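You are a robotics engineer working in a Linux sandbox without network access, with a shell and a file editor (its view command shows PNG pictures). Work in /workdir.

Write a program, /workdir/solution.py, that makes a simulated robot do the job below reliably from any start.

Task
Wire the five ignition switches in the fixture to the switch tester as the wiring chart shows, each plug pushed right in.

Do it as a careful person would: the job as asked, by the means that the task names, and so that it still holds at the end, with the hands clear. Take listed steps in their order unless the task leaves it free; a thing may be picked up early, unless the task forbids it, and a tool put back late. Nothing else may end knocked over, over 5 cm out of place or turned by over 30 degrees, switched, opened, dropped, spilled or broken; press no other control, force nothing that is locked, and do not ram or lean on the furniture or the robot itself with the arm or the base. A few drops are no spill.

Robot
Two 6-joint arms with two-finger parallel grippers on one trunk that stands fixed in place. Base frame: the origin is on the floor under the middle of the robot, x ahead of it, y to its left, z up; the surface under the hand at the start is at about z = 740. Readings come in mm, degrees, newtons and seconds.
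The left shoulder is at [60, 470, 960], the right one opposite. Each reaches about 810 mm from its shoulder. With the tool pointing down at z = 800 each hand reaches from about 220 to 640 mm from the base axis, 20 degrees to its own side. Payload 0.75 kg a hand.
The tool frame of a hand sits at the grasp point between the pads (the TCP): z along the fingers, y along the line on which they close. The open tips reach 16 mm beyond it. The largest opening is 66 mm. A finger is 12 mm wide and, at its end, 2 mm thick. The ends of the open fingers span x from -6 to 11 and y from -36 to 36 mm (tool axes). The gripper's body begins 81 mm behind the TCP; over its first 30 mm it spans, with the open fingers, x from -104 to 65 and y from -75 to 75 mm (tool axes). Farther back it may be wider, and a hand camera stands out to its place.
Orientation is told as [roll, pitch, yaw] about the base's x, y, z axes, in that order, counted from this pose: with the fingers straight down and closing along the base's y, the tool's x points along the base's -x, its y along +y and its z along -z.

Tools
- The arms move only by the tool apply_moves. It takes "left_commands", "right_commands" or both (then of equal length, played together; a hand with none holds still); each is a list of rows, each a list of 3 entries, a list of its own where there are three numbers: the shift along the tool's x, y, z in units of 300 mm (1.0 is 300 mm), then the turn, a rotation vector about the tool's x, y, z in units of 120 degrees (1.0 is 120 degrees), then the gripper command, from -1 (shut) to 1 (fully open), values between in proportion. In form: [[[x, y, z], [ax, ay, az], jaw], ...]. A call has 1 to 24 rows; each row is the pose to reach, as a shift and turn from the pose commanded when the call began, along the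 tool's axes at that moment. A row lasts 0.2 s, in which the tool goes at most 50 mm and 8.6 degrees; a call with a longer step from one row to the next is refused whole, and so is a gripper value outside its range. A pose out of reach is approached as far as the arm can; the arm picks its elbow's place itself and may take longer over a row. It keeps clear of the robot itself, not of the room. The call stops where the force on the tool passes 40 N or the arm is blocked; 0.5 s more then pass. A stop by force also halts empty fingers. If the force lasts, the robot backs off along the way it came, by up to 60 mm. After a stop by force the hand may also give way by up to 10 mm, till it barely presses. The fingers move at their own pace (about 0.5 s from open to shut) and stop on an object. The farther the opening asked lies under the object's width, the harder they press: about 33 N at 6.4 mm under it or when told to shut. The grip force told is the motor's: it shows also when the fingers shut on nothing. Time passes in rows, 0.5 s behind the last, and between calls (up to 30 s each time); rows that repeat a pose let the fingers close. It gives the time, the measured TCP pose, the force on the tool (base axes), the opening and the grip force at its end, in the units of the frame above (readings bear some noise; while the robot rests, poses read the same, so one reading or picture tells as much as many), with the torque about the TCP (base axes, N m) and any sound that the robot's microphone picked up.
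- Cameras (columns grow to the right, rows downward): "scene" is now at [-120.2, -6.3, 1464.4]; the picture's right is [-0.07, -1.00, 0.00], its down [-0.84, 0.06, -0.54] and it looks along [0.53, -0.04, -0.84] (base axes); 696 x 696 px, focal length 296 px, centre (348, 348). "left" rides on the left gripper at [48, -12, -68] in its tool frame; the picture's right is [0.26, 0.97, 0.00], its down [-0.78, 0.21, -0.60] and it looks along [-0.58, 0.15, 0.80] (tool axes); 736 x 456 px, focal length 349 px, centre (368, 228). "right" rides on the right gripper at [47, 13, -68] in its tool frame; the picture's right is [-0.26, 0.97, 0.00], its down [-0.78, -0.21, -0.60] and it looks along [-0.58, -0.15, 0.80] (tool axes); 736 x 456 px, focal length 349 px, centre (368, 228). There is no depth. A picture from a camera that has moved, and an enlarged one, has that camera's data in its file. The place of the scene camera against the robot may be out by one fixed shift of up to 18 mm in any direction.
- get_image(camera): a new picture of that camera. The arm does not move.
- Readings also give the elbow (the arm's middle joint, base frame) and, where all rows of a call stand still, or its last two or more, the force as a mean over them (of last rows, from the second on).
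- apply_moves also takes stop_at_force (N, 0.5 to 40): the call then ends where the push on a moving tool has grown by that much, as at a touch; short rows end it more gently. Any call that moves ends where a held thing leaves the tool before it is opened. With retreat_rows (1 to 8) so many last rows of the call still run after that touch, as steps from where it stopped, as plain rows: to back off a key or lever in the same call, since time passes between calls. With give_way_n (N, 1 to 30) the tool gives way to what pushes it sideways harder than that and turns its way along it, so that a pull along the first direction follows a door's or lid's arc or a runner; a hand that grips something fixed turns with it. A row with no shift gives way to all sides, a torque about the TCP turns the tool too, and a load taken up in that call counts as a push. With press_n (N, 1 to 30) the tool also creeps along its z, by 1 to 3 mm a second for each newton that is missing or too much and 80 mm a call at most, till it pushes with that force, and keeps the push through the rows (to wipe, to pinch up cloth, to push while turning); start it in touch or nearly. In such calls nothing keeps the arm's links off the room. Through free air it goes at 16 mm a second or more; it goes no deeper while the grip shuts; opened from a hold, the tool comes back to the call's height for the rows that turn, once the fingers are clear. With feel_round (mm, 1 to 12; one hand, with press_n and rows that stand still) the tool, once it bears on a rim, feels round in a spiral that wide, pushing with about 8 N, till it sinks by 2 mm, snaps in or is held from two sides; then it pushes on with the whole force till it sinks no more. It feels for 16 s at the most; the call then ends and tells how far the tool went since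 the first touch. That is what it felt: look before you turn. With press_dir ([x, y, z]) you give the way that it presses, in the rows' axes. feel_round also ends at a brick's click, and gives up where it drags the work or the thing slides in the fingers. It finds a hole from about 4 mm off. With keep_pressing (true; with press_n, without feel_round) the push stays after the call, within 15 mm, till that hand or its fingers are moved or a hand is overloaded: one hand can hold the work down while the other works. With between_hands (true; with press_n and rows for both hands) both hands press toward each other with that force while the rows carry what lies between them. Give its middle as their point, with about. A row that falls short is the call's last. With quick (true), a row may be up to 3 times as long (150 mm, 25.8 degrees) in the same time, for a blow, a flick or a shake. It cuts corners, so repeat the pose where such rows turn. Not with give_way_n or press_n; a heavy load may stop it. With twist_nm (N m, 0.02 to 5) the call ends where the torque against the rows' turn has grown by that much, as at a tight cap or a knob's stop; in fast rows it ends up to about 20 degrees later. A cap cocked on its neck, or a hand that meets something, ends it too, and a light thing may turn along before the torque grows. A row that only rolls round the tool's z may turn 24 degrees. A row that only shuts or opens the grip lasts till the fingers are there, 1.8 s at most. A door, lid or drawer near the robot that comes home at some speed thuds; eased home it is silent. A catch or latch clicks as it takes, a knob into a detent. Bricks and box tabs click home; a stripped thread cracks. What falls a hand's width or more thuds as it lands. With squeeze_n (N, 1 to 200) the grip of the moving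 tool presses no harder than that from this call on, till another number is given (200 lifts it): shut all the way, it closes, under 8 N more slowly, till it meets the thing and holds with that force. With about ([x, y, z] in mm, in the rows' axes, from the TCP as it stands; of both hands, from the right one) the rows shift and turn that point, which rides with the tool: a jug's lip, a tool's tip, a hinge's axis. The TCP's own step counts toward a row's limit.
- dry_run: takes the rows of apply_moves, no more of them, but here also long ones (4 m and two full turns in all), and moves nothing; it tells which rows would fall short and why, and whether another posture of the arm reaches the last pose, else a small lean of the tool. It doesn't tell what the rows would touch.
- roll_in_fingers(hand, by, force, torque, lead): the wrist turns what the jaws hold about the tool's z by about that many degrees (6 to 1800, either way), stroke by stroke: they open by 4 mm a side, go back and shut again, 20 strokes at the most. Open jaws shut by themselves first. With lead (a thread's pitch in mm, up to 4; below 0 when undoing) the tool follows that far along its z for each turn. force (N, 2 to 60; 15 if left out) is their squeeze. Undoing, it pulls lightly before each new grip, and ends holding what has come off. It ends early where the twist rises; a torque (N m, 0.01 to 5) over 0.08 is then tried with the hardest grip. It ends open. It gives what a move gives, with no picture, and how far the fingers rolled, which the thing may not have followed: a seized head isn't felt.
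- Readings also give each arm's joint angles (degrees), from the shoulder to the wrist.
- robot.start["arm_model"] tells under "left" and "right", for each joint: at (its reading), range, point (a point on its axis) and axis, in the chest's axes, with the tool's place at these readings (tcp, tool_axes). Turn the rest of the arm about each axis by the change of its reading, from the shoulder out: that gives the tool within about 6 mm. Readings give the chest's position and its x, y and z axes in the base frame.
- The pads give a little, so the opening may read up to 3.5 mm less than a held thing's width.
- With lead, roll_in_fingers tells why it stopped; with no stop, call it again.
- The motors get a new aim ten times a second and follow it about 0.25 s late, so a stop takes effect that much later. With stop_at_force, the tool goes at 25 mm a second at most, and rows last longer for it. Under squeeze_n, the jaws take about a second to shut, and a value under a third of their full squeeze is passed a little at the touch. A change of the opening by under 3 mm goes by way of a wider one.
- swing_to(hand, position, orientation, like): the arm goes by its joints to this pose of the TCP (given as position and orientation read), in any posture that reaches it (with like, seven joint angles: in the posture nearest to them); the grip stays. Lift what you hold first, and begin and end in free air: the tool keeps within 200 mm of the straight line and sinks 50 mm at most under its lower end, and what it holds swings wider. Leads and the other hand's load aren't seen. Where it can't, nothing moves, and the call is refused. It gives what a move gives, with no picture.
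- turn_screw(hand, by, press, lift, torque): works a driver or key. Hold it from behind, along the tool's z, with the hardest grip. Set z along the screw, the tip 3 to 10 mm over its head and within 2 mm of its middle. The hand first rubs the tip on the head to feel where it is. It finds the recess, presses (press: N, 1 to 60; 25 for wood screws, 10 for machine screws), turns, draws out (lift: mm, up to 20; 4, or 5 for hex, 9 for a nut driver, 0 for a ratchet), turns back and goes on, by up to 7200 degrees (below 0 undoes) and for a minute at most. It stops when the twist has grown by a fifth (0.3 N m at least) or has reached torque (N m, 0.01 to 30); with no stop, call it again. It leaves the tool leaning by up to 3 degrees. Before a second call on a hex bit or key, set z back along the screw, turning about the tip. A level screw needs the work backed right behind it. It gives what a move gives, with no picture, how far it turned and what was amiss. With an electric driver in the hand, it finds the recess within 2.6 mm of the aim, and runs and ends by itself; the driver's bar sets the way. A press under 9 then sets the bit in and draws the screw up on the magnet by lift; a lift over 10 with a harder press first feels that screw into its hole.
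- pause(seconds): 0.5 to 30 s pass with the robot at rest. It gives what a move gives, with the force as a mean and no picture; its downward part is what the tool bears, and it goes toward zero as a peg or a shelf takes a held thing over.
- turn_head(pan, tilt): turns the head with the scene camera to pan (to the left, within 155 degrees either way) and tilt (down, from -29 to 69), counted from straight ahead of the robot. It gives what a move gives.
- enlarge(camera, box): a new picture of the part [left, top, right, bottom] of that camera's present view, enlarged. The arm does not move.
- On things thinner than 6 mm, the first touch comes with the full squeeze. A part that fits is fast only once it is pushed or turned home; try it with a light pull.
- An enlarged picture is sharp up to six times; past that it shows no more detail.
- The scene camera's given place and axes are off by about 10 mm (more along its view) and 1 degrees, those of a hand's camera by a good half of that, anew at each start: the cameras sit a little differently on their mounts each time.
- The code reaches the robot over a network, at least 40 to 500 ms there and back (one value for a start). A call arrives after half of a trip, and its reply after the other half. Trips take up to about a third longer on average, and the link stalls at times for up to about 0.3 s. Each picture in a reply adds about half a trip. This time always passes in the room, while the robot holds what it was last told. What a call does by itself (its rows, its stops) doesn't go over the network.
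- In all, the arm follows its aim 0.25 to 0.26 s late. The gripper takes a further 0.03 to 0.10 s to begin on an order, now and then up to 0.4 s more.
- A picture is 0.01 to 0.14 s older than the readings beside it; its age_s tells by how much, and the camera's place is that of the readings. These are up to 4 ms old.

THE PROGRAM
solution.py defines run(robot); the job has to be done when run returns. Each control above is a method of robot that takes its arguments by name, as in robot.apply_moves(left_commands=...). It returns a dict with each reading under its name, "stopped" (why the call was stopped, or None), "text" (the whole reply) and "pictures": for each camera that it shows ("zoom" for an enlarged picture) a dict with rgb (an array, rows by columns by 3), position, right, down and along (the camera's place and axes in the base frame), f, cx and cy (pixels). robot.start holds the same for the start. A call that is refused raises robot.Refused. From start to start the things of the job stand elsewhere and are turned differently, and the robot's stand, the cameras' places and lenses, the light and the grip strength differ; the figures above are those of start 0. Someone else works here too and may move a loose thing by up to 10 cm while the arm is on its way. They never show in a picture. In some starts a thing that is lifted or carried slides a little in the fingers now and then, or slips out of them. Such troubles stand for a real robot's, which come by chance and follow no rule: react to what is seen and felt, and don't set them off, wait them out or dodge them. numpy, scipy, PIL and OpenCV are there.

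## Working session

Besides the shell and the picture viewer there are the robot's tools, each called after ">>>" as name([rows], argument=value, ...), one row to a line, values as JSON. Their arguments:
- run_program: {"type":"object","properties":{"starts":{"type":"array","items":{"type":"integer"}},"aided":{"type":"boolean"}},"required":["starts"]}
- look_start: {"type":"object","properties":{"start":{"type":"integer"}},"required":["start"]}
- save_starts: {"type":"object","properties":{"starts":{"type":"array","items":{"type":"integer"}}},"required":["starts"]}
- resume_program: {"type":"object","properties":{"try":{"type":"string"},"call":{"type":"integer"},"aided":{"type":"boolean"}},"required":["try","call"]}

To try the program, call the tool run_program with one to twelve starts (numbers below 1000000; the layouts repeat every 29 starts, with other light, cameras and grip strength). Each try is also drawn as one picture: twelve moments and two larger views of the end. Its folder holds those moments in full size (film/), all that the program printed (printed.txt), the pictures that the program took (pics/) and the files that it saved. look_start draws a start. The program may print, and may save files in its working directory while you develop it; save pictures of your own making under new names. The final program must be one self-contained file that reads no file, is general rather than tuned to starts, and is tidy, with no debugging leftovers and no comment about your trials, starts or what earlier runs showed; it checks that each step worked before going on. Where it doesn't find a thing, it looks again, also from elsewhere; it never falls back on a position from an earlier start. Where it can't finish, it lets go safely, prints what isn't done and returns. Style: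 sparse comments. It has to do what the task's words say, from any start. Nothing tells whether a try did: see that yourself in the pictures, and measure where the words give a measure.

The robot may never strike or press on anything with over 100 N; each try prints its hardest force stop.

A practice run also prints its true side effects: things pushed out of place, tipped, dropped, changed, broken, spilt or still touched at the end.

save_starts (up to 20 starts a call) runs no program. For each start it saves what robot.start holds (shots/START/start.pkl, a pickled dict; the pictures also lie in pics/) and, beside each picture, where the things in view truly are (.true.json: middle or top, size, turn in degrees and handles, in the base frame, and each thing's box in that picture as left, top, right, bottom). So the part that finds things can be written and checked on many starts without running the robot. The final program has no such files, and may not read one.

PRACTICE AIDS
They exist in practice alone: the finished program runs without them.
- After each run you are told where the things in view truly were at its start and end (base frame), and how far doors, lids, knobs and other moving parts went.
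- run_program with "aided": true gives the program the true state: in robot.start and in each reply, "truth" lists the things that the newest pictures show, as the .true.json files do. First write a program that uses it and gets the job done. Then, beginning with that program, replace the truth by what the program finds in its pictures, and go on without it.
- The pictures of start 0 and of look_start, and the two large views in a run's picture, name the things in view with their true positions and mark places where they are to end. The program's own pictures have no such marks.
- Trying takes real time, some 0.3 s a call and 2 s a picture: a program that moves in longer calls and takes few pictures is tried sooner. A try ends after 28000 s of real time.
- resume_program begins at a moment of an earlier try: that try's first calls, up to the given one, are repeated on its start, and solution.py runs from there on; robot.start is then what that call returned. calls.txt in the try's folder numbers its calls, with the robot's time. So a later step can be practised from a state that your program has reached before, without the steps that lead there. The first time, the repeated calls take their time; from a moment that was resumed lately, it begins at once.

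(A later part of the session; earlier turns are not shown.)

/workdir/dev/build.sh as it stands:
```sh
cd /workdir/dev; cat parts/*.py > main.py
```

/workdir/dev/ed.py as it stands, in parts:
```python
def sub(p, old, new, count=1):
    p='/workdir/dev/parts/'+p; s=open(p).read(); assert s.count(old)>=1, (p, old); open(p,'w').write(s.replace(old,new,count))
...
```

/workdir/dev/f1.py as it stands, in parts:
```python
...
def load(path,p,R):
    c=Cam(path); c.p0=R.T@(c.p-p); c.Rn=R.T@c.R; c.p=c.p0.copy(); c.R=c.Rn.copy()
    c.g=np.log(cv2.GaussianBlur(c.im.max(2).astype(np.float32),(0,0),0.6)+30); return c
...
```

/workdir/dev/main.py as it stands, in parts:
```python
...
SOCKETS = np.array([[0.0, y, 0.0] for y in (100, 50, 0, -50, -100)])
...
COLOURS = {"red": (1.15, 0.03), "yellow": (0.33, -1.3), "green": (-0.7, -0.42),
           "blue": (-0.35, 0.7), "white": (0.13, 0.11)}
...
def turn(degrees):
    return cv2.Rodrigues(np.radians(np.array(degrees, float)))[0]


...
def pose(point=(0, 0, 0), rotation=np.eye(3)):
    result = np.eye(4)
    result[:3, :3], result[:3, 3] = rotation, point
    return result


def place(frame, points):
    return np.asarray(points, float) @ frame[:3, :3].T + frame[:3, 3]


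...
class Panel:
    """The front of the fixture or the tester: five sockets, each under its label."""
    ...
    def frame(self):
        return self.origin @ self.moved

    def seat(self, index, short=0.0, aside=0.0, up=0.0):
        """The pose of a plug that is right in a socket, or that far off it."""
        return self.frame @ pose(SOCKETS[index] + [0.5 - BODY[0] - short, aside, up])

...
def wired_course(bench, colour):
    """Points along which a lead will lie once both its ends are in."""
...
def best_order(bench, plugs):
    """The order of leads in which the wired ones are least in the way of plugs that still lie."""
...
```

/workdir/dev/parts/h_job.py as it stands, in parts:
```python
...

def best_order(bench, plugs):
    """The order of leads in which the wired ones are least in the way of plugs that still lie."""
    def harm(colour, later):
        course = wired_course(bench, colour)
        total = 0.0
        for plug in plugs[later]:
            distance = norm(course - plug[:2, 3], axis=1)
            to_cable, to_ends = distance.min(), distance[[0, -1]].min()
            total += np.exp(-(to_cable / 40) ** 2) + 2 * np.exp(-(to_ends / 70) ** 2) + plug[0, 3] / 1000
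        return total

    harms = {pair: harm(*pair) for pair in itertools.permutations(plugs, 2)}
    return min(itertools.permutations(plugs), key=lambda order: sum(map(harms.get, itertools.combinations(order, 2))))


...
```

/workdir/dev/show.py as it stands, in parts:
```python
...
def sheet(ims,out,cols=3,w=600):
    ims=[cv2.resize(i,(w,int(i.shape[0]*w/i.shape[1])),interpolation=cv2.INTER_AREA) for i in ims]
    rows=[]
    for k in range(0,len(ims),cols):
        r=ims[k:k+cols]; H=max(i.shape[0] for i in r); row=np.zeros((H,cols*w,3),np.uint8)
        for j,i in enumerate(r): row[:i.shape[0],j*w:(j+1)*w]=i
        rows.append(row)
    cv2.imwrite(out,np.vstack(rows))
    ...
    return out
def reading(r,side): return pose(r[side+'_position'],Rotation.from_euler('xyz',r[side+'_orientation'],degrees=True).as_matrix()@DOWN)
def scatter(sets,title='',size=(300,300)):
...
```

```bash
cd /workdir/dev && cat > order.py <<'EOF'
import json,glob,itertools,types,sys,numpy as np
import main as M
from main import *
L={}
for d in glob.glob('../shots/*'):
    s=int(d.split('/')[-1]); 
    f=d+'/pics/000_scene.true.json'
    try: T=json.load(open(f))['things']
    except Exception: continue
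    e=L.setdefault(s%29,{})
    for c in COLOURS:
        p=[t['centre'] for t in T if t['name']==c+' plug']
        if len(p)==2: e[c]=sorted(p,key=lambda q:-q[1])
    for t in T:
        if t['name'] in('switch fixture','switch tester'): e[t['name']]=(t['centre'],t['yaw'])
chart={'red':(0,1),'yellow':(1,0),'green':(2,3),'blue':(3,4),'white':(4,2)}
def bench_of(e):
    ps=[]
    for n in('switch fixture','switch tester'):
        c,yaw=e.get(n,([538,-180,0],-90)); R=turn((yaw+90)*Z)
        ps.append(Panel(pose(np.array([c[0],c[1],780.])-45*R[:,0],R)))
    return types.SimpleNamespace(panels=ps,chart=chart)
def hook(bench,colour,later,plugs):
    course=wired_course(bench,colour); a,b=(p[:2,3] for p in plugs[later])
    seats=[panel.seat(i,13)[:2,3] for panel,i in zip(bench.panels,chart[later])]
    def crossings(p,q):
        d=q-p; side=(course-p)@[-d[1],d[0]]; t=(course-p)@d/(d@d)
        return [k for k in range(len(course)-1) if side[k]*side[k+1]<=0 and 0<t[k]<1]
    out=0
    own=[panel.seat(i,13)[:2,3] for panel,i in zip(bench.panels,chart[colour])]
    for k in crossings(a,b):
        s=int(k>=20); inner=(seats[s]-own[s])@(own[1-s]-own[s])>0
        if inner: out=max(out,norm(course[k]-seats[0])+norm(course[k]-seats[1]))
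    return out
if __name__=='__main__':
  for k in sorted(L):
    e=L[k]; b=bench_of(e); plugs={c:[pose(p) for p in e[c]] for c in COLOURS if c in e}
    o=best_order(b,plugs)
    hs=[(c[0]+l[0],round(hook(b,c,l,plugs))) for c,l in itertools.combinations(o,2)]
    print(k,len(e),[p.frame[:2,3].round().tolist() for p in b.panels],' '.join(c[0]+str(int(np.mean([p[0,3] for p in plugs[c]]))) for c in o),[h for h in hs if h[1]])
EOF
python3 order.py
```

```text
0 7 [[524.0, 184.0], [543.0, -130.0]] w436 y467 r388 b312 g296 [('wy', 483), ('wr', 548)]
1 7 [[527.0, 143.0], [543.0, -180.0]] b454 w411 y400 r401 g309 [('bw', 376), ('by', 574), ('br', 614), ('wy', 518), ('wr', 543)]
2 7 [[493.0, 140.0], [493.0, -180.0]] b437 w413 r337 y456 g263 [('bw', 412), ('br', 579), ('wr', 552), ('ry', 375)]
3 7 [[481.0, 146.0], [493.0, -180.0]] y457 b417 w363 r378 g298 [('yb', 586), ('yw', 544), ('yg', 549), ('bw', 415), ('br', 653), ('wr', 533)]
4 7 [[536.0, 180.0], [543.0, -130.0]] y442 b428 w366 r326 g313 [('yb', 579), ('yw', 537), ('wr', 596)]
5 7 [[530.0, 193.0], [543.0, -130.0]] y486 b404 g335 r382 w304 [('yb', 591), ('br', 592), ('gr', 515)]
6 7 [[525.0, 221.0], [543.0, -80.0]] y471 b423 w367 r357 g307 [('yb', 565), ('yw', 529), ('yg', 555), ('bw', 387), ('br', 534), ('wr', 563)]
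7 6 [[493.0, -180.0], [543.0, -80.0]] r387 w413 y490 b469 g326 [('rw', 367), ('rb', 361), ('rg', 432), ('wb', 268), ('wg', 341), ('yb', 455), ('yg', 458), ('bg', 320)]
8 7 [[453.0, 122.0], [493.0, -180.0]] r370 y372 b434 g288 w223 [('ry', 374), ('rg', 509), ('yg', 531)]
9 7 [[516.0, 195.0], [543.0, -130.0]] b433 y372 r399 w345 g313 [('br', 587), ('yw', 543)]
10 7 [[531.0, 220.0], [543.0, -80.0]] y463 b472 r360 w322 g298 [('yb', 551), ('yw', 525), ('br', 514)]
11 7 [[470.0, 145.0], [493.0, -180.0]] y447 b450 r360 g339 w289 [('yw', 547), ('br', 635), ('bg', 484)]
12 6 [[460.0, 139.0], [493.0, -180.0]] w362 y431 r417 b382 g265 [('wy', 471), ('wr', 498), ('yb', 572), ('yg', 559), ('rb', 669)]
13 7 [[482.0, 120.0], [493.0, -180.0]] y365 r399 b386 g343 w256 [('yb', 572), ('yg', 518), ('rb', 652), ('rg', 535), ('bg', 475)]
14 7 [[482.0, 148.0], [493.0, -180.0]] y372 b382 r372 w293 g250 [('yb', 592), ('yw', 536), ('br', 646)]
15 7 [[543.0, 140.0], [543.0, -180.0]] y475 b501 w380 g348 r347 [('yb', 571), ('yw', 540), ('yg', 549), ('bw', 387), ('wr', 589)]
16 7 [[526.0, 163.0], [543.0, -130.0]] r442 y411 b460 g346 w355 [('ry', 375), ('yb', 542), ('yg', 530), ('yw', 540), ('bw', 386)]
17 7 [[474.0, 130.0], [493.0, -180.0]] y422 b335 r355 w275 g267 [('yb', 586), ('yw', 543), ('br', 619)]
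18 7 [[501.0, 244.0], [543.0, -80.0]] r397 y371 b450 w342 g278 [('ry', 381), ('rb', 666), ('yb', 593), ('yw', 550)]
19 6 [[493.0, -180.0], [543.0, -80.0]] b399 y473 g379 r329 w300 [('bg', 224), ('br', 468), ('yg', 409), ('yr', 363), ('yw', 537), ('gr', 400), ('rw', 529)]
20 7 [[523.0, 155.0], [543.0, -130.0]] y421 w406 b382 r361 g297 [('yw', 494), ('yb', 577), ('yg', 558), ('wr', 555), ('br', 555)]
21 7 [[469.0, 120.0], [493.0, -180.0]] y374 r453 b445 g292 w280 [('yg', 560), ('yw', 540)]
22 7 [[531.0, 184.0], [543.0, -130.0]] w434 b444 r343 y391 g315 [('wr', 583), ('wy', 520), ('by', 576), ('ry', 394)]
23 7 [[467.0, 129.0], [493.0, -180.0]] y434 b355 r445 g323 w294 [('yb', 586), ('yw', 542)]
24 7 [[473.0, 120.0], [493.0, -180.0]] y439 r393 b364 g292 w278 [('yb', 585), ('yg', 552), ('yw', 541), ('rb', 626)]
25 6 [[516.0, 63.0], [493.0, -180.0]] r420 y431 w382 b442 g314 [('ry', 314), ('rw', 542), ('rb', 594), ('rg', 509), ('yw', 464), ('yb', 497), ('yg', 522), ('bg', 475)]
26 7 [[502.0, 225.0], [543.0, -80.0]] b468 r396 y471 g326 w322 [('br', 598), ('by', 650), ('ry', 367), ('yg', 557), ('yw', 543)]
27 7 [[520.0, 179.0], [543.0, -130.0]] y490 g357 b416 r417 w342 [('yb', 581), ('yw', 538), ('gb', 483), ('gr', 537), ('br', 624)]
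28 6 [[482.0, 128.0], [493.0, -180.0]] y431 r359 b421 g346 w234 [('yb', 557), ('yg', 517), ('rb', 656), ('rg', 541), ('bg', 482)]
```

```bash
cd /workdir/dev && cat > order2.py <<'EOF'
from order import *
import order
for k in (7,12,19,25,28): print(k,{n:v for n,v in L[k].items() if 'switch' in n})
def under(bench,colour,later,plugs):
    out=[]
    for s,panel in enumerate(bench.panels):
        ends=[place(inv(panel.frame),p[:3,3]) for p in plugs[later]]
        y=SOCKETS[chart[colour][s],1]; goal=SOCKETS[chart[later][s],1]
        if (ends[s][1]-y)*(goal-y)<0 and (ends[0][1]-y)*(ends[1][1]-y)<0:
            t=(y-ends[0][1])/(ends[1][1]-ends[0][1]); out.append((colour[0]+later[0]+str(s),int(-(ends[0][0]+t*(ends[1][0]-ends[0][0])))))
    return out
for k in sorted(L):
    if k in(7,19): continue
    e=L[k]; b=bench_of(e); plugs={c:[pose(p) for p in e[c]] for c in COLOURS if c in e}
    o=best_order(b,plugs)
    hs=[h for c,l in itertools.combinations(o,2) for h in under(b,c,l,plugs) if h[1]<80]
    print(k,' '.join(c[0] for c in o),hs)
EOF
python3 order2.py; cd ..; for d in runs/03[12]_*; do s=${d##*start}; echo "$((s%29)): $(grep -vc 'All five' $d/printed.txt) $(grep -v 'All five' $d/printed.txt | sed -E 's/(Trying|Pushing) again: //; s/ plug//; s/the //g' | cut -c1-32 | tr '\n' ';' | cut -c1-200)"; done
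```

```text
7 {'switch tester': ([588.0, -80.0, 797.0], -90.0)}
12 {'switch fixture': ([505.0, 143.0, 797.0], -85.0)}
19 {'switch tester': ([588.0, -80.0, 797.0], -90.0)}
25 {'switch fixture': ([561.0, 64.0, 797.0], -89.0)}
28 {'switch fixture': ([527.0, 131.0, 797.0], -86.0)}
0 w y r b g []
1 b w y r g []
2 b w r y g [('bw0', 62), ('by1', 7), ('wy1', 27), ('ry1', 37)]
3 y b w r g [('yb0', 74)]
4 y b w r g []
5 y b g r w []
6 y b w r g []
8 r y b g w [('rb0', 25), ('yb0', 23)]
9 b y r w g []
10 y b r w g [('yb0', 43)]
11 y b r g w [('yb0', 26)]
12 w y r b g [('wy1', 53), ('wr1', 79), ('yb0', 58), ('rb0', 48)]
13 y r b g w []
14 y b r w g []
15 y b w g r [('yb0', 42)]
16 r y b g w [('rb0', 27), ('yb0', 40)]
17 y b r w g []
18 r y b w g []
20 y w b r g []
21 y r b g w [('yb0', 22), ('rb0', 21)]
22 w b r y g []
23 y b r g w []
24 y r b g w []
25 r y w b g [('ry1', 60), ('rb0', 60), ('yb0', 64)]
26 b r y g w [('by1', 72), ('ry1', 71)]
27 y g b r w []
28 y r b g w [('yb0', 50), ('rb0', 42)]
14: 0 
15: 0 
16: 0 
17: 0 
18: 0 
19: 0 
20: 0 
21: 0 
22: 0 
23: 0 
24: 0 
25: 0 
26: 2 blue has to be picked up anew.;fingers missed white.;
27: 1 yellow lies badly in fingers.;
28: 1 yellow at tester is not right in;
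0: 0 
1: 0 
2: 1 yellow has to be picked up anew.;
3: 4 yellow at tester is not right in;neither hand can get at yellow.;blue at tester is not right in.;green at fixture is not right in;
4: 2 yellow at tester is not right in;green at fixture is not right in;
5: 0 
6: 0 
7: 1 yellow lies badly in fingers.;
8: 13 blue has to be picked up anew.;yellow at fixture is not right i;yellow at tester is not right in;fingers missed blue.;another lead lies over blue.;yellow at fixture has come out.;yellow at tester is n
```

```bash
cd /workdir && for s in 1023 1052 1081 1110; do grep -E "^\[[0-9]+\] (red|yellow|green|blue|white) " runs/033_start$s/log.txt | sed -E 's/^\[[0-9]+\] //; s/ +/ /g; s/\.[0-9]*//g; s/ 74[0-9] ?\].*/]/' | tr '\n' ';'; echo; done; cd dev; cat > order3.py <<'EOF'
from order import *
L[7]['switch fixture']=([570,230,797],-90); L[19]['switch fixture']=([570,230,797],-90); L[25]['switch tester']=([588,-230,797],-90)
def new_order(bench, plugs, w, r):
    def harm(colour, later):
        course = wired_course(bench, colour)
        total = 0.0
        for plug in plugs[later]:
            distance = norm(course - plug[:2, 3], axis=1)
            to_cable, to_ends = distance.min(), distance[[0, -1]].min()
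            total += np.exp(-(to_cable / 40) ** 2) + 2 * np.exp(-(to_ends / 70) ** 2) + plug[0, 3] / 1000
        for s,panel in enumerate(bench.panels):
            ends=[place(inv(panel.frame),p[:3,3]) for p in plugs[later]]
            y=SOCKETS[chart[colour][s],1]; goal=SOCKETS[chart[later][s],1]
            if (ends[s][1]-y)*(goal-y)<0 and (ends[0][1]-y)*(ends[1][1]-y)<0:
                t=(y-ends[0][1])/(ends[1][1]-ends[0][1]); d=-(ends[0][0]+t*(ends[1][0]-ends[0][0]))
                total+=w*np.exp(-(d/r)**2)
        return total
    harms = {pair: harm(*pair) for pair in itertools.permutations(plugs, 2)}
    f=lambda order: sum(map(harms.get, itertools.combinations(order, 2)))
    o=sorted(itertools.permutations(plugs), key=f)
    return ''.join(c[0] for c in o[0]),[(''.join(c[0] for c in x),round(f(x),2)) for x in o[:6]]
for k in sorted(L):
    e=L[k]; b=bench_of(e); plugs={c:[pose(p) for p in e[c]] for c in COLOURS if c in e}
    res=[new_order(b,plugs,w,r) for w,r in((0,40),(1,40),(2,40),(2,30),(3,40))]
    if len({r[0] for r in res})>1 or k in(8,21): print(k,[r[0] for r in res], {c[0]:[p[:2] for p in e[c]] for c in ('red','yellow','blue')}); print('    ',res[0][1][:5])
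EOF
python3 order3.py | sed 's/np.float64//g; s/\.0\b//g'
```

```text
red 1 [ 398 -382];red 0 [354 208];yellow 1 [ 358 -413];yellow 0 [366 114];blue 0 [464 388];blue 1 [ 371 -106];blue 1 [ 365 -103];green 0 [332 268];green 1 [ 249 -261];white 0 [230 187];white 1 [ 214 -375];
red 1 [ 399 -381];red 0 [353 210];yellow 1 [ 359 -413];yellow 0 [363 116];blue 0 [461 391];blue 1 [ 381 -119];blue 1 [ 381 -119];blue 1 [335 120];blue 1 [334 121];blue 1 [ 381 -119];blue 1 [ 401 -128];green 0 [329 268];green 1 [ 250 -260];white 0 [230 186];white 1 [ 214 -375];blue 1 [362 -66];blue 1 [368 -80];blue 1 [377 -55];blue 1 [320 -66];
red 1 [ 402 -381];red 0 [351 207];yellow 1 [ 360 -412];yellow 0 [358 117];blue 0 [459 390];blue 1 [ 377 -107];blue 1 [ 378 -108];green 0 [330 268];green 1 [ 250 -263];white 0 [229 184];white 1 [ 213 -376];
red 1 [ 398 -382];red 0 [352 210];yellow 1 [ 358 -413];yellow 0 [389 122];blue 0 [460 393];blue 1 [ 369 -113];green 0 [332 269];green 1 [ 250 -267];white 0 [229 186];white 1 [ 212 -370];
2 ['bwryg', 'wybrg', 'wybrg', 'wybrg', 'ybwrg'] {'r': [[308, 157], [367, -383]], 'y': [[403, 128], [510, -401]], 'b': [[464, 320], [410, -211]]}
     [('bwryg', (10.29)), ('wybrg', (10.54)), ('wybgr', (10.62)), ('bwyrg', (10.77)), ('bwygr', (10.85))]
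7 ['ywbrg', 'ywbrg', 'ywbrg', 'ywbrg', 'bywrg'] {'r': [[382, 255], [392, -287]], 'y': [[475, 368], [505, -175]], 'b': [[505, 308], [433, -223]]}
     [('ywbrg', (11.45)), ('wybrg', (11.8)), ('ywbgr', (11.82)), ('wybgr', (12.17)), ('ybwrg', (12.61))]
8 ['rybgw', 'brygw', 'brygw', 'brygw', 'brygw'] {'r': [[339, 163], [402, -376]], 'y': [[382, 127], [363, -406]], 'b': [[428, 327], [441, -209]]}
     [('rybgw', (7.44)), ('rybwg', (7.56)), ('brygw', (7.68)), ('brywg', (7.8)), ('ybrgw', (8.12))]
10 ['ybrwg', 'ybrwg', 'ybrwg', 'ybrwg', 'byrwg'] {'r': [[394, 212], [327, -328]], 'y': [[470, 313], [457, -230]], 'b': [[521, 446], [423, -62]]}
     [('ybrwg', (7.9)), ('ybrgw', (7.99)), ('ybwrg', (8.02)), ('yrbwg', (8.56)), ('yrbgw', (8.65))]
11 ['ybrgw', 'ybrgw', 'ybrgw', 'brygw', 'byrgw'] {'r': [[333, 157], [387, -383]], 'y': [[437, 165], [457, -378]], 'b': [[434, 294], [467, -249]]}
     [('ybrgw', (10.37)), ('ybgwr', (10.66)), ('ybgrw', (10.67)), ('brygw', (10.72)), ('ybwrg', (11.07))]
12 ['wyrbg', 'wyrbg', 'ywrbg', 'wyrbg', 'ywrbg'] {'r': [[438, 139], [396, -401]], 'y': [[415, 228], [448, -314]], 'b': [[415, 331], [350, -207]]}
     [('wyrbg', (9.78)), ('ywrbg', (10.02)), ('yrwbg', (10.34)), ('wybrg', (10.79)), ('wyrgb', (10.89))]
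14 ['ybrwg', 'ybrwg', 'ybrwg', 'ybrwg', 'byrwg'] {'r': [[352, 182], [393, -359]], 'y': [[423, 211], [322, -308]], 'b': [[399, 302], [366, -228]]}
     [('ybrwg', (8.08)), ('byrwg', (8.1)), ('ybrgw', (8.17)), ('byrgw', (8.19)), ('ybwrg', (8.23))]
16 ['rybgw', 'brygw', 'brygw', 'brygw', 'brygw'] {'r': [[413, 195], [472, -344]], 'y': [[463, 159], [360, -374]], 'b': [[507, 355], [414, -178]]}
     [('rybgw', (8.43)), ('rybwg', (8.45)), ('rywbg', (8.96)), ('rwybg', (9.25)), ('brygw', (9.37))]
21 ['yrbgw', 'rbygw', 'rbygw', 'rbygw', 'rbygw'] {'r': [[400, 119], [507, -408]], 'y': [[358, 196], [390, -347]], 'b': [[443, 312], [448, -229]]}
     [('yrbgw', (8.71)), ('yrbwg', (8.73)), ('rybgw', (8.97)), ('rybwg', (8.99)), ('rbygw', (9.15))]
25 ['rywbg', 'rywbg', 'rywbg', 'rywbg', 'brywg'] {'r': [[437, 161], [404, -377]], 'y': [[435, 64], [427, -471]], 'b': [[459, 239], [425, -303]]}
     [('rywbg', (8.75)), ('rybwg', (8.91)), ('rwybg', (9.01)), ('wrybg', (9.02)), ('ywbrg', (9.15))]
28 ['yrbgw', 'yrbgw', 'ybrgw', 'yrbgw', 'ybrgw'] {'r': [[375, 89], [343, -391]], 'y': [[439, 250], [423, -293]], 'b': [[442, 351], [401, -191]]}
     [('yrbgw', (8.64)), ('ybrgw', (8.98)), ('yrbwg', (9.03)), ('yrgbw', (9.09)), ('ybrwg', (9.37))]
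```

```bash
cd /workdir/dev && cp -r parts parts_034 && python3 - <<'EOF'
from ed import *
sub('h_job.py', '''def best_order(bench, plugs):
    """The order of leads in which the wired ones are least in the way of plugs that still lie."""
    def harm(colour, later):
        course = wired_course(bench, colour)
        total = 0.0
''', '''def hooking(bench, colour, later, plugs):
    """A cost where a later lead runs right under a wired plug and its end has to be lifted back over that plug."""
    total = 0.0
    for panel, wired, goal in zip(bench.panels, bench.chart[colour], bench.chart[later]):
        ends = sorted((place(inv(panel.frame), plug[:3, 3]) for plug in plugs), key=norm)
        near, far, socket = (point - SOCKETS[wired] for point in (ends[0], ends[-1], SOCKETS[goal]))
        if near[1] * far[1] < 0 and near[1] * socket[1] < 0:
            crossing = near + (far - near) * near[1] / (near[1] - far[1])
            total += np.exp(-(crossing[0] / 40) ** 2)
    return total


def best_order(bench, plugs):
    """The order of leads in which the wired ones are least in the way of those that still lie."""
    def harm(colour, later):
        course = wired_course(bench, colour)
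        total = hooking(bench, colour, later, plugs[later])
''')
EOF
cd /workdir && sh dev/build.sh && python3 dev/final.py && (cd dev; python3 order2.py | grep -E "^(2|8|16|21|11|28) [a-z]") && cp dev/wrapper.py solution.py; python3 -c "
for l in (8,21,2,16): print(l,[s for s in range(1120,1260) if s%29==l])"
```

```text
undefined {'hold'}
unused set()
1697 lines; long: []
2 w y b r g [('wy1', 27), ('yb0', 42)]
8 b r y g w []
11 y b r g w [('yb0', 26)]
16 b r y g w []
21 r b y g w [('rb0', 21)]
28 y r b g w [('yb0', 50), ('rb0', 42)]
8 [1139, 1168, 1197, 1226, 1255]
21 [1123, 1152, 1181, 1210, 1239]
2 [1133, 1162, 1191, 1220, 1249]
16 [1147, 1176, 1205, 1234]
```

>>> run_program(starts=[1139,1168,1197,1123,1152,1181,1133,1162,1147])

```text
start 1139: the program ran to its end; ended at 966 s after 781 calls; force stops 0; side effects: none; picture: runs/034_start1139/film.png
truly, at the start (base frame, mm): red lead middle [361.0, -107.0, 744.0]; red plug middle [339.0, 163.0, 746.0], turned 67.0 degrees; red plug middle [402.0, -376.0, 746.0], turned -93.0 degrees; yellow lead middle [392.0, -140.0, 744.0]; yellow plug middle [382.0, 127.0, 747.0], turned -81.0 degrees; yellow plug middle [363.0, -406.0, 746.0], turned 1.0 degrees; green lead middle [288.0, 6.0, 743.0]; green plug middle [328.0, 275.0, 746.0], turned -154.0 degrees; green plug middle [248.0, -263.0, 746.0], turned -78.0 degrees; blue lead middle [414.0, 57.0, 744.0]; blue plug middle [428.0, 327.0, 746.0], turned -72.0 degrees; blue plug middle [441.0, -209.0, 747.0], turned -67.0 degrees; white lead middle [224.0, -82.0, 743.0]; white plug middle [226.0, 190.0, 746.0], turned -144.0 degrees; white plug middle [221.0, -354.0, 746.0], turned -50.0 degrees; switch fixture middle [498.0, 120.0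, 797.0], turned -92.0 degrees
truly, at the end (base frame, mm): red lead middle [355.0, 45.0, 757.0]; red plug middle [444.0, 222.0, 780.0], turned -3.0 degrees; red plug middle [481.0, -130.0, 780.0], turned 113.0 degrees; yellow lead middle [410.0, -26.0, 771.0]; yellow plug middle [442.0, 171.0, 780.0], turned 90.0 degrees; yellow plug middle [480.0, -80.0, 780.0], turned 119.0 degrees; green lead middle [352.0, -54.0, 758.0]; green plug middle [440.0, 122.0, 780.0], turned -57.0 degrees; green plug middle [481.0, -230.0, 780.0], turned 127.0 degrees; blue lead middle [397.0, -62.0, 766.0]; blue plug middle [438.0, 72.0, 779.0], turned -8.0 degrees; blue plug middle [481.0, -280.0, 780.0], turned 89.0 degrees; white lead middle [326.0, -81.0, 757.0]; white plug middle [436.0, 22.0, 780.0], turned 42.0 degrees; white plug middle [481.0, -180.0, 780.0], turned 156.0 degrees; dial hub middle [333.0, -550.0, 745.0], turned -90.0 degrees

start 1168: the program ran to its end; ended at 839 s after 653 calls; force stops 0; side effects: none; picture: runs/034_start1168/film.png
truly, at the start (base frame, mm): red lead middle [361.0, -107.0, 744.0]; red plug middle [339.0, 163.0, 746.0], turned 67.0 degrees; red plug middle [402.0, -376.0, 746.0], turned -93.0 degrees; yellow lead middle [392.0, -139.0, 744.0]; yellow plug middle [382.0, 127.0, 747.0], turned -81.0 degrees; yellow plug middle [363.0, -406.0, 746.0], turned 1.0 degrees; green lead middle [288.0, 6.0, 743.0]; green plug middle [328.0, 275.0, 746.0], turned -153.0 degrees; green plug middle [248.0, -263.0, 746.0], turned -78.0 degrees; blue lead middle [414.0, 57.0, 744.0]; blue plug middle [428.0, 327.0, 746.0], turned -115.0 degrees; blue plug middle [441.0, -209.0, 747.0], turned -67.0 degrees; white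 lead middle [224.0, -82.0, 743.0]; white plug middle [226.0, 190.0, 746.0], turned -144.0 degrees; white plug middle [221.0, -354.0, 746.0], turned -50.0 degrees; switch tester middle [538.0, -180.0, 797.0], turned -90.0 degrees
truly, at the end (base frame, mm): red lead middle [356.0, 41.0, 755.0]; red plug middle [444.0, 222.0, 780.0], turned 14.0 degrees; red plug middle [480.0, -130.0, 780.0], turned 163.0 degrees; yellow lead middle [406.0, -23.0, 769.0]; yellow plug middle [442.0, 171.0, 780.0], turned 90.0 degrees; yellow plug middle [480.0, -80.0, 780.0], turned 125.0 degrees; green lead middle [353.0, -52.0, 758.0]; green plug middle [440.0, 122.0, 780.0], turned 23.0 degrees; green plug middle [481.0, -230.0, 780.0], turned 90.0 degrees; blue lead middle [388.0, -66.0, 763.0]; blue plug middle [438.0, 72.0, 780.0], turned 48.0 degrees; blue plug middle [480.0, -279.0, 780.0], turned 86.0 degrees; white lead middle [326.0, -80.0, 756.0]; white plug middle [436.0, 22.0, 779.0], turned -3.0 degrees; white plug middle [480.0, -180.0, 780.0], turned -137.0 degrees; dial hub middle [333.0, -550.0, 745.0], turned -90.0 degrees

start 1197: the program ran to its end; ended at 759 s after 573 calls; force stops 0; side effects: none; picture: runs/034_start1197/film.png
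truly, at the start (base frame, mm): red lead middle [361.0, -107.0, 744.0]; red plug middle [339.0, 163.0, 746.0], turned 67.0 degrees; red plug middle [402.0, -376.0, 746.0], turned -93.0 degrees; yellow lead middle [392.0, -140.0, 744.0]; yellow plug middle [382.0, 127.0, 747.0], turned -81.0 degrees; yellow plug middle [363.0, -406.0, 746.0], turned 1.0 degrees; green lead middle [288.0, 6.0, 743.0]; green plug middle [328.0, 275.0, 746.0], turned -154.0 degrees; green plug middle [248.0, -263.0, 746.0], turned -78.0 degrees; blue lead middle [414.0, 57.0, 744.0]; blue plug middle [428.0, 327.0, 746.0], turned -53.0 degrees; blue plug middle [441.0, -209.0, 747.0], turned -67.0 degrees; white lead middle [224.0, -82.0, 743.0]; white plug middle [226.0, 190.0, 746.0], turned -144.0 degrees; white plug middle [221.0, -354.0, 746.0], turned -50.0 degrees; switch tester middle [538.0, -180.0, 797.0], turned -90.0 degrees
truly, at the end (base frame, mm): red lead middle [355.0, 41.0, 756.0]; red plug middle [443.0, 222.0, 780.0], turned 86.0 degrees; red plug middle [480.0, -130.0, 780.0], turned -160.0 degrees; yellow lead middle [408.0, -25.0, 770.0]; yellow plug middle [441.0, 171.0, 780.0], turned 90.0 degrees; yellow plug middle [480.0, -80.0, 780.0], turned 158.0 degrees; green lead middle [352.0, -52.0, 757.0]; green plug middle [440.0, 122.0, 780.0], turned 35.0 degrees; green plug middle [480.0, -230.0, 780.0], turned 148.0 degrees; blue lead middle [388.0, -67.0, 763.0]; blue plug middle [438.0, 72.0, 780.0], turned -46.0 degrees; blue plug middle [480.0, -279.0, 780.0], turned 86.0 degrees; white lead middle [326.0, -81.0, 756.0]; white plug middle [437.0, 22.0, 779.0], turned -13.0 degrees; white plug middle [480.0, -180.0, 780.0], turned -178.0 degrees; dial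 hub middle [333.0, -550.0, 745.0], turned -90.0 degrees

start 1123: the program ran to its end; ended at 558 s after 403 calls; force stops 0; side effects: none; picture: runs/034_start1123/film.png
truly, at the start (base frame, mm): red lead middle [455.0, -143.0, 744.0]; red plug middle [400.0, 119.0, 746.0], turned 55.0 degrees; red plug middle [507.0, -408.0, 746.0], turned -24.0 degrees; yellow lead middle [374.0, -75.0, 743.0]; yellow plug middle [358.0, 196.0, 746.0], turned -21.0 degrees; yellow plug middle [390.0, -347.0, 746.0], turned 179.0 degrees; green lead middle [292.0, -75.0, 744.0]; green plug middle [256.0, 194.0, 746.0], turned -110.0 degrees; green plug middle [329.0, -344.0, 746.0], turned -35.0 degrees; blue lead middle [447.0, 42.0, 743.0]; blue plug middle [443.0, 312.0, 746.0], turned -63.0 degrees; blue plug middle [448.0, -229.0, 746.0], turned -96.0 degrees; white lead middle [283.0, 3.0, 743.0]; white plug middle [277.0, 274.0, 746.0], turned -112.0 degrees; white plug middle [284.0, -267.0, 746.0], turned -100.0 degrees; switch fixture middle [514.0, 122.0, 797.0], turned -88.0 degrees
truly, at the end (base frame, mm): red lead middle [363.0, 25.0, 757.0]; red plug middle [452.0, 220.0, 780.0], turned -87.0 degrees; red plug middle [480.0, -130.0, 780.0], turned -162.0 degrees; yellow lead middle [345.0, 16.0, 759.0]; yellow plug middle [454.0, 170.0, 780.0], turned -88.0 degrees; yellow plug middle [480.0, -80.0, 780.0], turned 154.0 degrees; green lead middle [356.0, -59.0, 758.0]; green plug middle [456.0, 120.0, 779.0], turned 15.0 degrees; green plug middle [480.0, -230.0, 780.0], turned 100.0 degrees; blue lead middle [370.0, -88.0, 758.0]; blue plug middle [457.0, 70.0, 780.0], turned -95.0 degrees; blue plug middle [481.0, -280.0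, 780.0], turned -89.0 degrees; white lead middle [336.0, -79.0, 758.0]; white plug middle [459.0, 20.0, 780.0], turned 26.0 degrees; white plug middle [480.0, -180.0, 780.0], turned 89.0 degrees; dial hub middle [333.0, -550.0, 745.0], turned -90.0 degrees

start 1152: the program ran to its end; ended at 533 s after 385 calls; force stops 0; side effects: none; picture: runs/034_start1152/film.png
truly, at the start (base frame, mm): red lead middle [455.0, -143.0, 744.0]; red plug middle [400.0, 119.0, 746.0], turned 55.0 degrees; red plug middle [507.0, -408.0, 746.0], turned -24.0 degrees; yellow lead middle [374.0, -75.0, 743.0]; yellow plug middle [358.0, 196.0, 746.0], turned -21.0 degrees; yellow plug middle [390.0, -347.0, 746.0], turned 179.0 degrees; green lead middle [292.0, -75.0, 744.0]; green plug middle [256.0, 194.0, 746.0], turned -110.0 degrees; green plug middle [329.0, -344.0, 746.0], turned -35.0 degrees; blue lead middle [447.0, 42.0, 743.0]; blue plug middle [443.0, 312.0, 746.0], turned -64.0 degrees; blue plug middle [448.0, -229.0, 746.0], turned -96.0 degrees; white lead middle [283.0, 3.0, 743.0]; white plug middle [277.0, 274.0, 746.0], turned -112.0 degrees; white plug middle [284.0, -267.0, 746.0], turned -100.0 degrees; switch fixture middle [514.0, 122.0, 797.0], turned -88.0 degrees
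truly, at the end (base frame, mm): red lead middle [363.0, 24.0, 759.0]; red plug middle [453.0, 220.0, 780.0], turned -87.0 degrees; red plug middle [480.0, -130.0, 780.0], turned -171.0 degrees; yellow lead middle [344.0, 20.0, 759.0]; yellow plug middle [454.0, 170.0, 779.0], turned -88.0 degrees; yellow plug middle [480.0, -80.0, 780.0], turned 164.0 degrees; green lead middle [356.0, -57.0, 758.0]; green plug middle [456.0, 120.0, 779.0], turned 0.0 degrees; green plug middle [480.0, -230.0, 780.0], turned 95.0 degrees; blue lead middle [367.0, -89.0, 759.0]; blue plug middle [458.0, 70.0, 780.0], turned 53.0 degrees; blue plug middle [480.0, -280.0, 780.0], turned -90.0 degrees; white lead middle [336.0, -79.0, 757.0]; white plug middle [459.0, 21.0, 780.0], turned 7.0 degrees; white plug middle [480.0, -180.0, 780.0], turned 147.0 degrees; dial hub middle [333.0, -550.0, 745.0], turned -90.0 degrees

start 1181: the program ran to its end; ended at 691 s after 429 calls; force stops 0; side effects: none; picture: runs/034_start1181/film.png
truly, at the start (base frame, mm): red lead middle [455.0, -143.0, 744.0]; red plug middle [400.0, 119.0, 746.0], turned 55.0 degrees; red plug middle [507.0, -408.0, 746.0], turned -24.0 degrees; yellow lead middle [374.0, -75.0, 743.0]; yellow plug middle [358.0, 196.0, 746.0], turned -21.0 degrees; yellow plug middle [390.0, -347.0, 746.0], turned 179.0 degrees; green lead middle [292.0, -75.0, 744.0]; green plug middle [256.0, 194.0, 746.0], turned -110.0 degrees; green plug middle [329.0, -344.0, 746.0], turned -35.0 degrees; blue lead middle [447.0, 42.0, 743.0]; blue plug middle [443.0, 312.0, 746.0], turned -64.0 degrees; blue plug middle [448.0, -229.0, 746.0], turned -96.0 degrees; white lead middle [283.0, 3.0,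 743.0]; white plug middle [277.0, 274.0, 746.0], turned -112.0 degrees; white plug middle [284.0, -267.0, 746.0], turned -100.0 degrees; switch tester middle [538.0, -180.0, 797.0], turned -90.0 degrees
truly, at the end (base frame, mm): red lead middle [365.0, 23.0, 758.0]; red plug middle [452.0, 219.0, 780.0], turned -86.0 degrees; red plug middle [481.0, -130.0, 780.0], turned -150.0 degrees; yellow lead middle [340.0, 27.0, 756.0]; yellow plug middle [455.0, 170.0, 780.0], turned -2.0 degrees; yellow plug middle [481.0, -80.0, 780.0], turned 116.0 degrees; green lead middle [357.0, -59.0, 759.0]; green plug middle [457.0, 120.0, 780.0], turned 17.0 degrees; green plug middle [480.0, -230.0, 779.0], turned 106.0 degrees; blue lead middle [374.0, -91.0, 757.0]; blue plug middle [458.0, 70.0, 780.0], turned -131.0 degrees; blue plug middle [480.0, -280.0, 780.0], turned -84.0 degrees; white lead middle [338.0, -72.0, 757.0]; white plug middle [461.0, 20.0, 779.0], turned 19.0 degrees; white plug middle [480.0, -180.0, 779.0], turned 168.0 degrees; dial hub middle [333.0, -550.0, 745.0], turned -90.0 degrees

start 1133: the program ran to its end; ended at 495 s after 386 calls; force stops 0; side effects: none; picture: runs/034_start1133/film.png
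truly, at the start (base frame, mm): red lead middle [338.0, -113.0, 743.0]; red plug middle [308.0, 157.0, 746.0], turned -98.0 degrees; red plug middle [367.0, -383.0, 746.0], turned -25.0 degrees; yellow lead middle [465.0, -134.0, 744.0]; yellow plug middle [403.0, 128.0, 747.0], turned -68.0 degrees; yellow plug middle [510.0, -402.0, 746.0], turned -171.0 degrees; green lead middle [263.0, -148.0, 743.0]; green plug middle [275.0, 123.0, 746.0], turned -147.0 degrees; green plug middle [252.0, -420.0, 746.0], turned -72.0 degrees; blue lead middle [427.0, 53.0, 744.0]; blue plug middle [464.0, 319.0, 746.0], turned -40.0 degrees; blue plug middle [410.0, -211.0, 746.0], turned -161.0 degrees; white lead middle [420.0, -46.0, 743.0]; white plug middle [447.0, 221.0, 746.0], turned -25.0 degrees; white plug middle [380.0, -312.0, 746.0], turned -98.0 degrees; switch fixture middle [538.0, 140.0, 797.0], turned -90.0 degrees
truly, at the end (base frame, mm): red lead middle [375.0, 53.0, 761.0]; red plug middle [480.0, 240.0, 780.0], turned 90.0 degrees; red plug middle [479.0, -129.0, 780.0], turned 123.0 degrees; yellow lead middle [375.0, 14.0, 760.0]; yellow plug middle [480.0, 189.0, 780.0], turned -139.0 degrees; yellow plug middle [480.0, -79.0, 780.0], turned 115.0 degrees; green lead middle [372.0, -42.0, 764.0]; green plug middle [480.0, 140.0, 780.0], turned 32.0 degrees; green plug middle [478.0, -229.0, 780.0], turned -93.0 degrees; blue lead middle [385.0, -71.0, 757.0]; blue plug middle [480.0, 90.0, 780.0], turned 5.0 degrees; blue plug middle [477.0, -279.0, 780.0], turned -91.0 degrees; white lead middle [369.0, -31.0, 764.0]; white plug middle [480.0, 40.0, 780.0], turned 87.0 degrees; white plug middle [479.0, -179.0, 780.0], turned -27.0 degrees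; dial hub middle [333.0, -550.0, 745.0], turned -90.0 degrees

start 1162: the program ran to its end; ended at 536 s after 400 calls; force stops 0; side effects: none; picture: runs/034_start1162/film.png
truly, at the start (base frame, mm): red lead middle [338.0, -113.0, 743.0]; red plug middle [308.0, 157.0, 746.0], turned -98.0 degrees; red plug middle [367.0, -383.0, 746.0], turned -25.0 degrees; yellow lead middle [465.0, -134.0, 744.0]; yellow plug middle [403.0, 128.0, 747.0], turned -68.0 degrees; yellow plug middle [510.0, -401.0, 746.0], turned -171.0 degrees; green lead middle [263.0, -148.0, 743.0]; green plug middle [275.0, 124.0, 746.0], turned -147.0 degrees; green plug middle [252.0, -419.0, 746.0], turned -72.0 degrees; blue lead middle [427.0, 53.0, 744.0]; blue plug middle [464.0, 320.0, 746.0], turned -40.0 degrees; blue plug middle [410.0, -211.0, 746.0], turned -161.0 degrees; white lead middle [420.0, -46.0, 743.0]; white plug middle [447.0, 221.0, 746.0], turned -25.0 degrees; white plug middle [380.0, -312.0, 746.0], turned -98.0 degrees; switch fixture middle [538.0, 140.0, 797.0], turned -90.0 degrees
truly, at the end (base frame, mm): red lead middle [375.0, 56.0, 758.0]; red plug middle [481.0, 240.0, 780.0], turned 86.0 degrees; red plug middle [478.0, -127.0, 779.0], turned 144.0 degrees; yellow lead middle [384.0, 9.0, 759.0]; yellow plug middle [481.0, 190.0, 779.0], turned -90.0 degrees; yellow plug middle [479.0, -78.0, 780.0], turned 127.0 degrees; green lead middle [370.0, -41.0, 761.0]; green plug middle [480.0, 140.0, 779.0], turned 23.0 degrees; green plug middle [475.0, -227.0, 780.0], turned -167.0 degrees; blue lead middle [379.0, -72.0, 758.0]; blue plug middle [481.0, 90.0, 780.0], turned 84.0 degrees; blue plug middle [473.0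, -277.0, 780.0], turned -93.0 degrees; white lead middle [364.0, -37.0, 757.0]; white plug middle [480.0, 40.0, 780.0], turned 51.0 degrees; white plug middle [476.0, -177.0, 779.0], turned -15.0 degrees; dial hub middle [333.0, -550.0, 745.0], turned -90.0 degrees

start 1147: the program ran to its end; ended at 607 s after 458 calls; force stops 0; side effects: none; picture: runs/034_start1147/film.png
truly, at the start (base frame, mm): red lead middle [442.0, -74.0, 744.0]; red plug middle [413.0, 195.0, 746.0], turned -10.0 degrees; red plug middle [472.0, -344.0, 746.0], turned -56.0 degrees; yellow lead middle [405.0, -106.0, 744.0]; yellow plug middle [463.0, 159.0, 746.0], turned -71.0 degrees; yellow plug middle [360.0, -374.0, 746.0], turned 153.0 degrees; green lead middle [343.0, 106.0, 744.0]; green plug middle [381.0, 376.0, 746.0], turned -107.0 degrees; green plug middle [311.0, -163.0, 746.0], turned 170.0 degrees; blue lead middle [459.0, 89.0, 743.0]; blue plug middle [507.0, 355.0, 746.0], turned -67.0 degrees; blue plug middle [414.0, -178.0, 746.0], turned -121.0 degrees; white lead middle [352.0, -26.0, 743.0]; white plug middle [315.0, 237.0, 746.0], turned -73.0 degrees; white plug middle [395.0, -291.0, 746.0], turned -89.0 degrees; switch tester middle [588.0, -130.0, 797.0], turned -90.0 degrees
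truly, at the end (base frame, mm): red lead middle [437.0, 50.0, 763.0]; red plug middle [504.0, 260.0, 780.0], turned -81.0 degrees; red plug middle [531.0, -80.0, 780.0], turned 98.0 degrees; yellow lead middle [402.0, 44.0, 758.0]; yellow plug middle [509.0, 211.0, 780.0], turned -26.0 degrees; yellow plug middle [530.0, -30.0, 780.0], turned -91.0 degrees; green lead middle [407.0, -11.0, 760.0]; green plug middle [514.0, 161.0, 780.0], turned 82.0 degrees; green plug middle [531.0, -180.0, 780.0], turned 77.0 degrees; blue lead middle [454.0, -10.0, 765.0]; blue plug middle [519.0, 111.0, 780.0], turned 26.0 degrees; blue plug middle [531.0, -230.0, 780.0], turned -84.0 degrees; white lead middle [394.0, -43.0, 756.0]; white plug middle [523.0, 62.0, 780.0], turned 1.0 degrees; white plug middle [531.0, -130.0, 779.0], turned 159.0 degrees; dial hub middle [383.0, -500.0, 745.0], turned -90.0 degrees
```

```bash
cd /workdir && cp dev/solution_033.py solution.py; cat > dev/seq.sh <<'EOF'
#!/bin/sh
for d in /workdir/runs/$1_*; do echo "== ${d##*/}"; grep -E "^\[[0-9]+\] (red|yellow|green|blue|white|TROUBLE|PRESS|  TUG (l|r))" $d/log.txt | sed -E 's/ +/ /g; s/\.[0-9]*//g; s/ 74[0-9] ?\].*/]/; s/TROUBLE/!/; s/the //g; s/ plug//' | cut -c1-44 | tr '\n' ';'; echo; done
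EOF
sh dev/seq.sh 034
```

```text
== 034_start1123
[22] red 1 [ 506 -411];[33] red 0 [398 139];[44] blue 0 [446 309];[55] blue 1 [ 420 -210];[68] yellow 1 [ 389 -352];[79] yellow 0 [350 195];[83] ! yellow lies badly in fingers;[87] yellow 0 [331 200];[98] green 1 [ 328 -346];[111] green 0 [260 192];[122] white 0 [280 272];[133] white 1 [ 290 -316];
== 034_start1133
[22] white 0 [446 227];[33] white 1 [ 366 -288];[44] yellow 1 [ 515 -394];[55] yellow 0 [359 114];[58] ! yellow has to be picked up anew;[62] yellow 0 [352 106];[73] blue 0 [460 325];[84] blue 1 [ 402 -232];[95] red 1 [ 373 -377];[106] red 0 [305 184];[117] green 1 [ 258 -416];[128] green 0 [273 145];
== 034_start1139
[29] blue 0 [434 320];[47] blue 1 [ 383 -206];[65] red 1 [ 402 -390];[83] red 0 [328 180];[101] yellow 1 [ 345 -453];[119] yellow 0 [346 22];[122] ! yellow has to be picked up anew;[124] PRESS [('red', 1)];[138] yellow 0 [338 41];[147] PRESS [('blue', 0), ('blue', 1)];[152] PRESS [('blue', 1)];[166] green 0 [332 269];[184] green 1 [ 248 -275];[202] white 0 [230 185];[220] white 1 [ 208 -381];[224] ! white lies badly in fingers;[228] white 1 [ 316 -378];
== 034_start1147
[23] blue 0 [504 355];[34] blue 1 [ 392 -176];[45] red 1 [ 470 -349];[56] red 0 [399 183];[67] yellow 1 [ 371 -329];[78] yellow 0 [449 195];[79] ! another lead lies over yellow;[83] yellow 0 [449 195];[86] ! another lead lies over yellow;[90] yellow 0 [455 134];[90] TUG right [380 12];[94] yellow 0 [401 29];[103] PRESS [('blue', 0), ('blue', 1)];[108] PRESS [('blue', 1)];[115] white 0 [311 216];[126] white 1 [ 400 -301];[137] green 0 [376 357];[146] PRESS [('red', 1)];[153] green 1 [ 288 -169];
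== 034_start1152
[22] red 1 [ 503 -411];[33] red 0 [398 133];[44] blue 0 [446 308];[55] blue 1 [ 427 -234];[66] yellow 1 [ 388 -349];[77] yellow 0 [352 198];[90] green 1 [ 327 -345];[101] green 0 [261 190];[112] white 0 [282 272];[125] white 1 [ 287 -317];
== 034_start1162
[22] white 0 [444 227];[33] white 1 [ 367 -284];[44] yellow 1 [ 516 -392];[57] yellow 0 [362 115];[60] ! yellow has to be picked up anew;[64] yellow 0 [355 121];[75] blue 0 [458 327];[86] blue 1 [ 388 -239];[97] red 1 [ 373 -375];[110] red 0 [307 208];[123] green 1 [ 258 -414];[134] green 0 [270 147];
== 034_start1168
[29] blue 0 [434 321];[47] blue 1 [ 382 -206];[65] red 1 [ 403 -388];[83] red 0 [340 179];[101] yellow 1 [ 342 -455];[119] yellow 0 [356 13];[122] ! yellow has to be picked up anew;[133] yellow 0 [358 94];[151] green 0 [332 270];[169] green 1 [ 249 -270];[178] PRESS [('green', 1)];[192] white 0 [230 186];[210] white 1 [ 212 -379];
== 034_start1181
[22] red 1 [ 504 -411];[33] red 0 [398 135];[44] blue 0 [447 309];[55] blue 1 [ 420 -208];[66] yellow 1 [ 389 -351];[75] PRESS [('yellow', 1)];[82] yellow 0 [354 184];[91] PRESS [('yellow', 0)];[98] green 1 [ 328 -346];[111] green 0 [261 191];[122] white 0 [282 274];[137] white 1 [ 287 -278];
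== 034_start1197
[29] blue 0 [435 320];[47] blue 1 [ 383 -203];[61] red 1 [ 404 -387];[72] red 0 [340 178];[83] yellow 1 [ 340 -447];[94] yellow 0 [356 14];[97] ! yellow has to be picked up anew;[101] yellow 0 [359 87];[112] green 0 [334 270];[123] green 1 [ 248 -270];[141] white 0 [233 186];[159] white 1 [ 212 -372];[163] ! white lies badly in fingers;[167] white 1 [ 318 -363];
```

```bash
cd /workdir && cat dev/ov.py | head -40; grep -nE "^\[(2[0-9]|4[0-7]|5[4-9]|6[01])\]" runs/034_start1197/log.txt | cut -c1-90 | head -40
```

```text
from show import *
run=sys.argv[1]; D,L,pics=load(run)
n=lambda i:int(pics[i].split('/')[-1].split('_')[0])
ims=[]
for a in sys.argv[4:]:
    i=int(a.rstrip('r')); o=[] if a.endswith('r') else overlays(run,n(i),n(i))
    if not o:
        im=cv2.imread(pics[i]); o=[np.ascontiguousarray(im[::-1,::-1]) if im.shape[0]==456 else im]
    cv2.putText(o[0],f'[{i}]',(4,44),0,0.7,(0,255,255),2); ims+=o
sheet(ims,'/workdir/view/a.png',int(sys.argv[2]),int(sys.argv[3]))
16:[20]   face 815 458 [-0.1 -0.  -0. ] 0.0
17:[22]   missing {'red': 0, 'yellow': 0, 'green': 0, 'blue': 0, 'white': 1}
18:[25]   FLIP white [ 673.2 -552.   746.4]
19:[25]   missing {'red': 0, 'yellow': 0, 'green': 0, 'blue': 0, 'white': 1}
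20:[29]   FLIP white [232.6 186.  746.4]
21:[29] blue 0 [435.1 320.6 746.4] 84
42:[40]   missing {'red': 0, 'yellow': 0, 'green': 0, 'blue': 0, 'white': 1}
43:[43]   FLIP white [ 677.4 -552.4  746.4]
44:[43]   missing {'red': 0, 'yellow': 0, 'green': 0, 'blue': 0, 'white': 1}
45:[47] blue 1 [ 383.8 -203.6  746.4] -108
54:[54]   aim [-17.    0.   -0.4] 0.0 0.5
55:[54]   aim [-14.9  -0.1  -0.4] 0.0 0.5
56:[54]   enter [-10.8  -1.5  -2. ] [-10.6  -4.    4.3]
57:[54]   push 5 [-8.7  0.  -0.4] [-7.6 -1.4  3.8] []
58:[54]   push 9 [-6.8 -0.  -0.4] [-10.6  -1.6   3.2] []
59:[54]   push 13 [-3.6 -0.2 -0.1] [-12.7  -1.9   0.8] []
60:[54]   push 17 [-2.  -0.  -0.3] [-21.4  -1.9   3.8] ['heard: snap']
61:[54]   more 20 [-0.9 -0.2 -0.8] [-28.7  -5.6   8.7] ['heard: snap']
62:[55]   face 652 369 [-0.1  0.   0. ] 0.0
63:[55]   depth blue 0.96 78 [0.4 0.  0. ] [-0.3 -0.6 -0.2]
64:[56]   face 773 458 [ 0.4 -0.2 -0. ] 0.2
65:[56]   depth blue 1.00 71 [-0.6  0.1  0. ] [-7.  -1.6 -0.5]
66:[58]   missing {'red': 0, 'yellow': 0, 'green': 0, 'blue': 0, 'white': 1}
67:[61]   FLIP white [ 675.5 -552.4  746.4]
68:[61]   weak white 0.70 [ 222.1 -358.1  746.4]
69:[61] red 1 [ 404.8 -387.   746.4] -88
```

```bash
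cd /workdir/dev && cat > top.py <<'EOF'
# top.py RUN cols idx.. : bird's-eye view from the pair of bench zooms at idx, idx+1
from show import *
import json
run=sys.argv[1]; D,L,pics=load(run); ims=[]
xs,ys=np.meshgrid(np.arange(560,200,-0.75),np.arange(420,-480,-0.75),indexing='ij')
P=np.stack([xs,ys,0*xs+745],-1)
for a in sys.argv[3:]:
    out=None
    for k in (0,1):
        f=pics[int(a)+k]; im=cv2.imread(f); c=json.load(open(f[:-3]+'json'))
        d=P-np.array(c['position']); z=d@np.array(c['along'])
        u=(c['cx']+c['f']*(d@np.array(c['right']))/z).astype('f4'); v=(c['cy']+c['f']*(d@np.array(c['down']))/z).astype('f4')
        w=cv2.remap(im,u,v,cv2.INTER_CUBIC)
        out=w if out is None else np.where((ys<0)[...,None],w,out)
    out=np.ascontiguousarray(out); cv2.putText(out,a,(4,44),0,1.4,(0,255,255),3); ims.append(out)
sheet(ims,'/workdir/view/a.png',int(sys.argv[2]),750)
EOF
python3 top.py 034_start1197 2 21 39 57 71 82 93 100 111
```

```text
(no output)
```

View /workdir/view/a.png

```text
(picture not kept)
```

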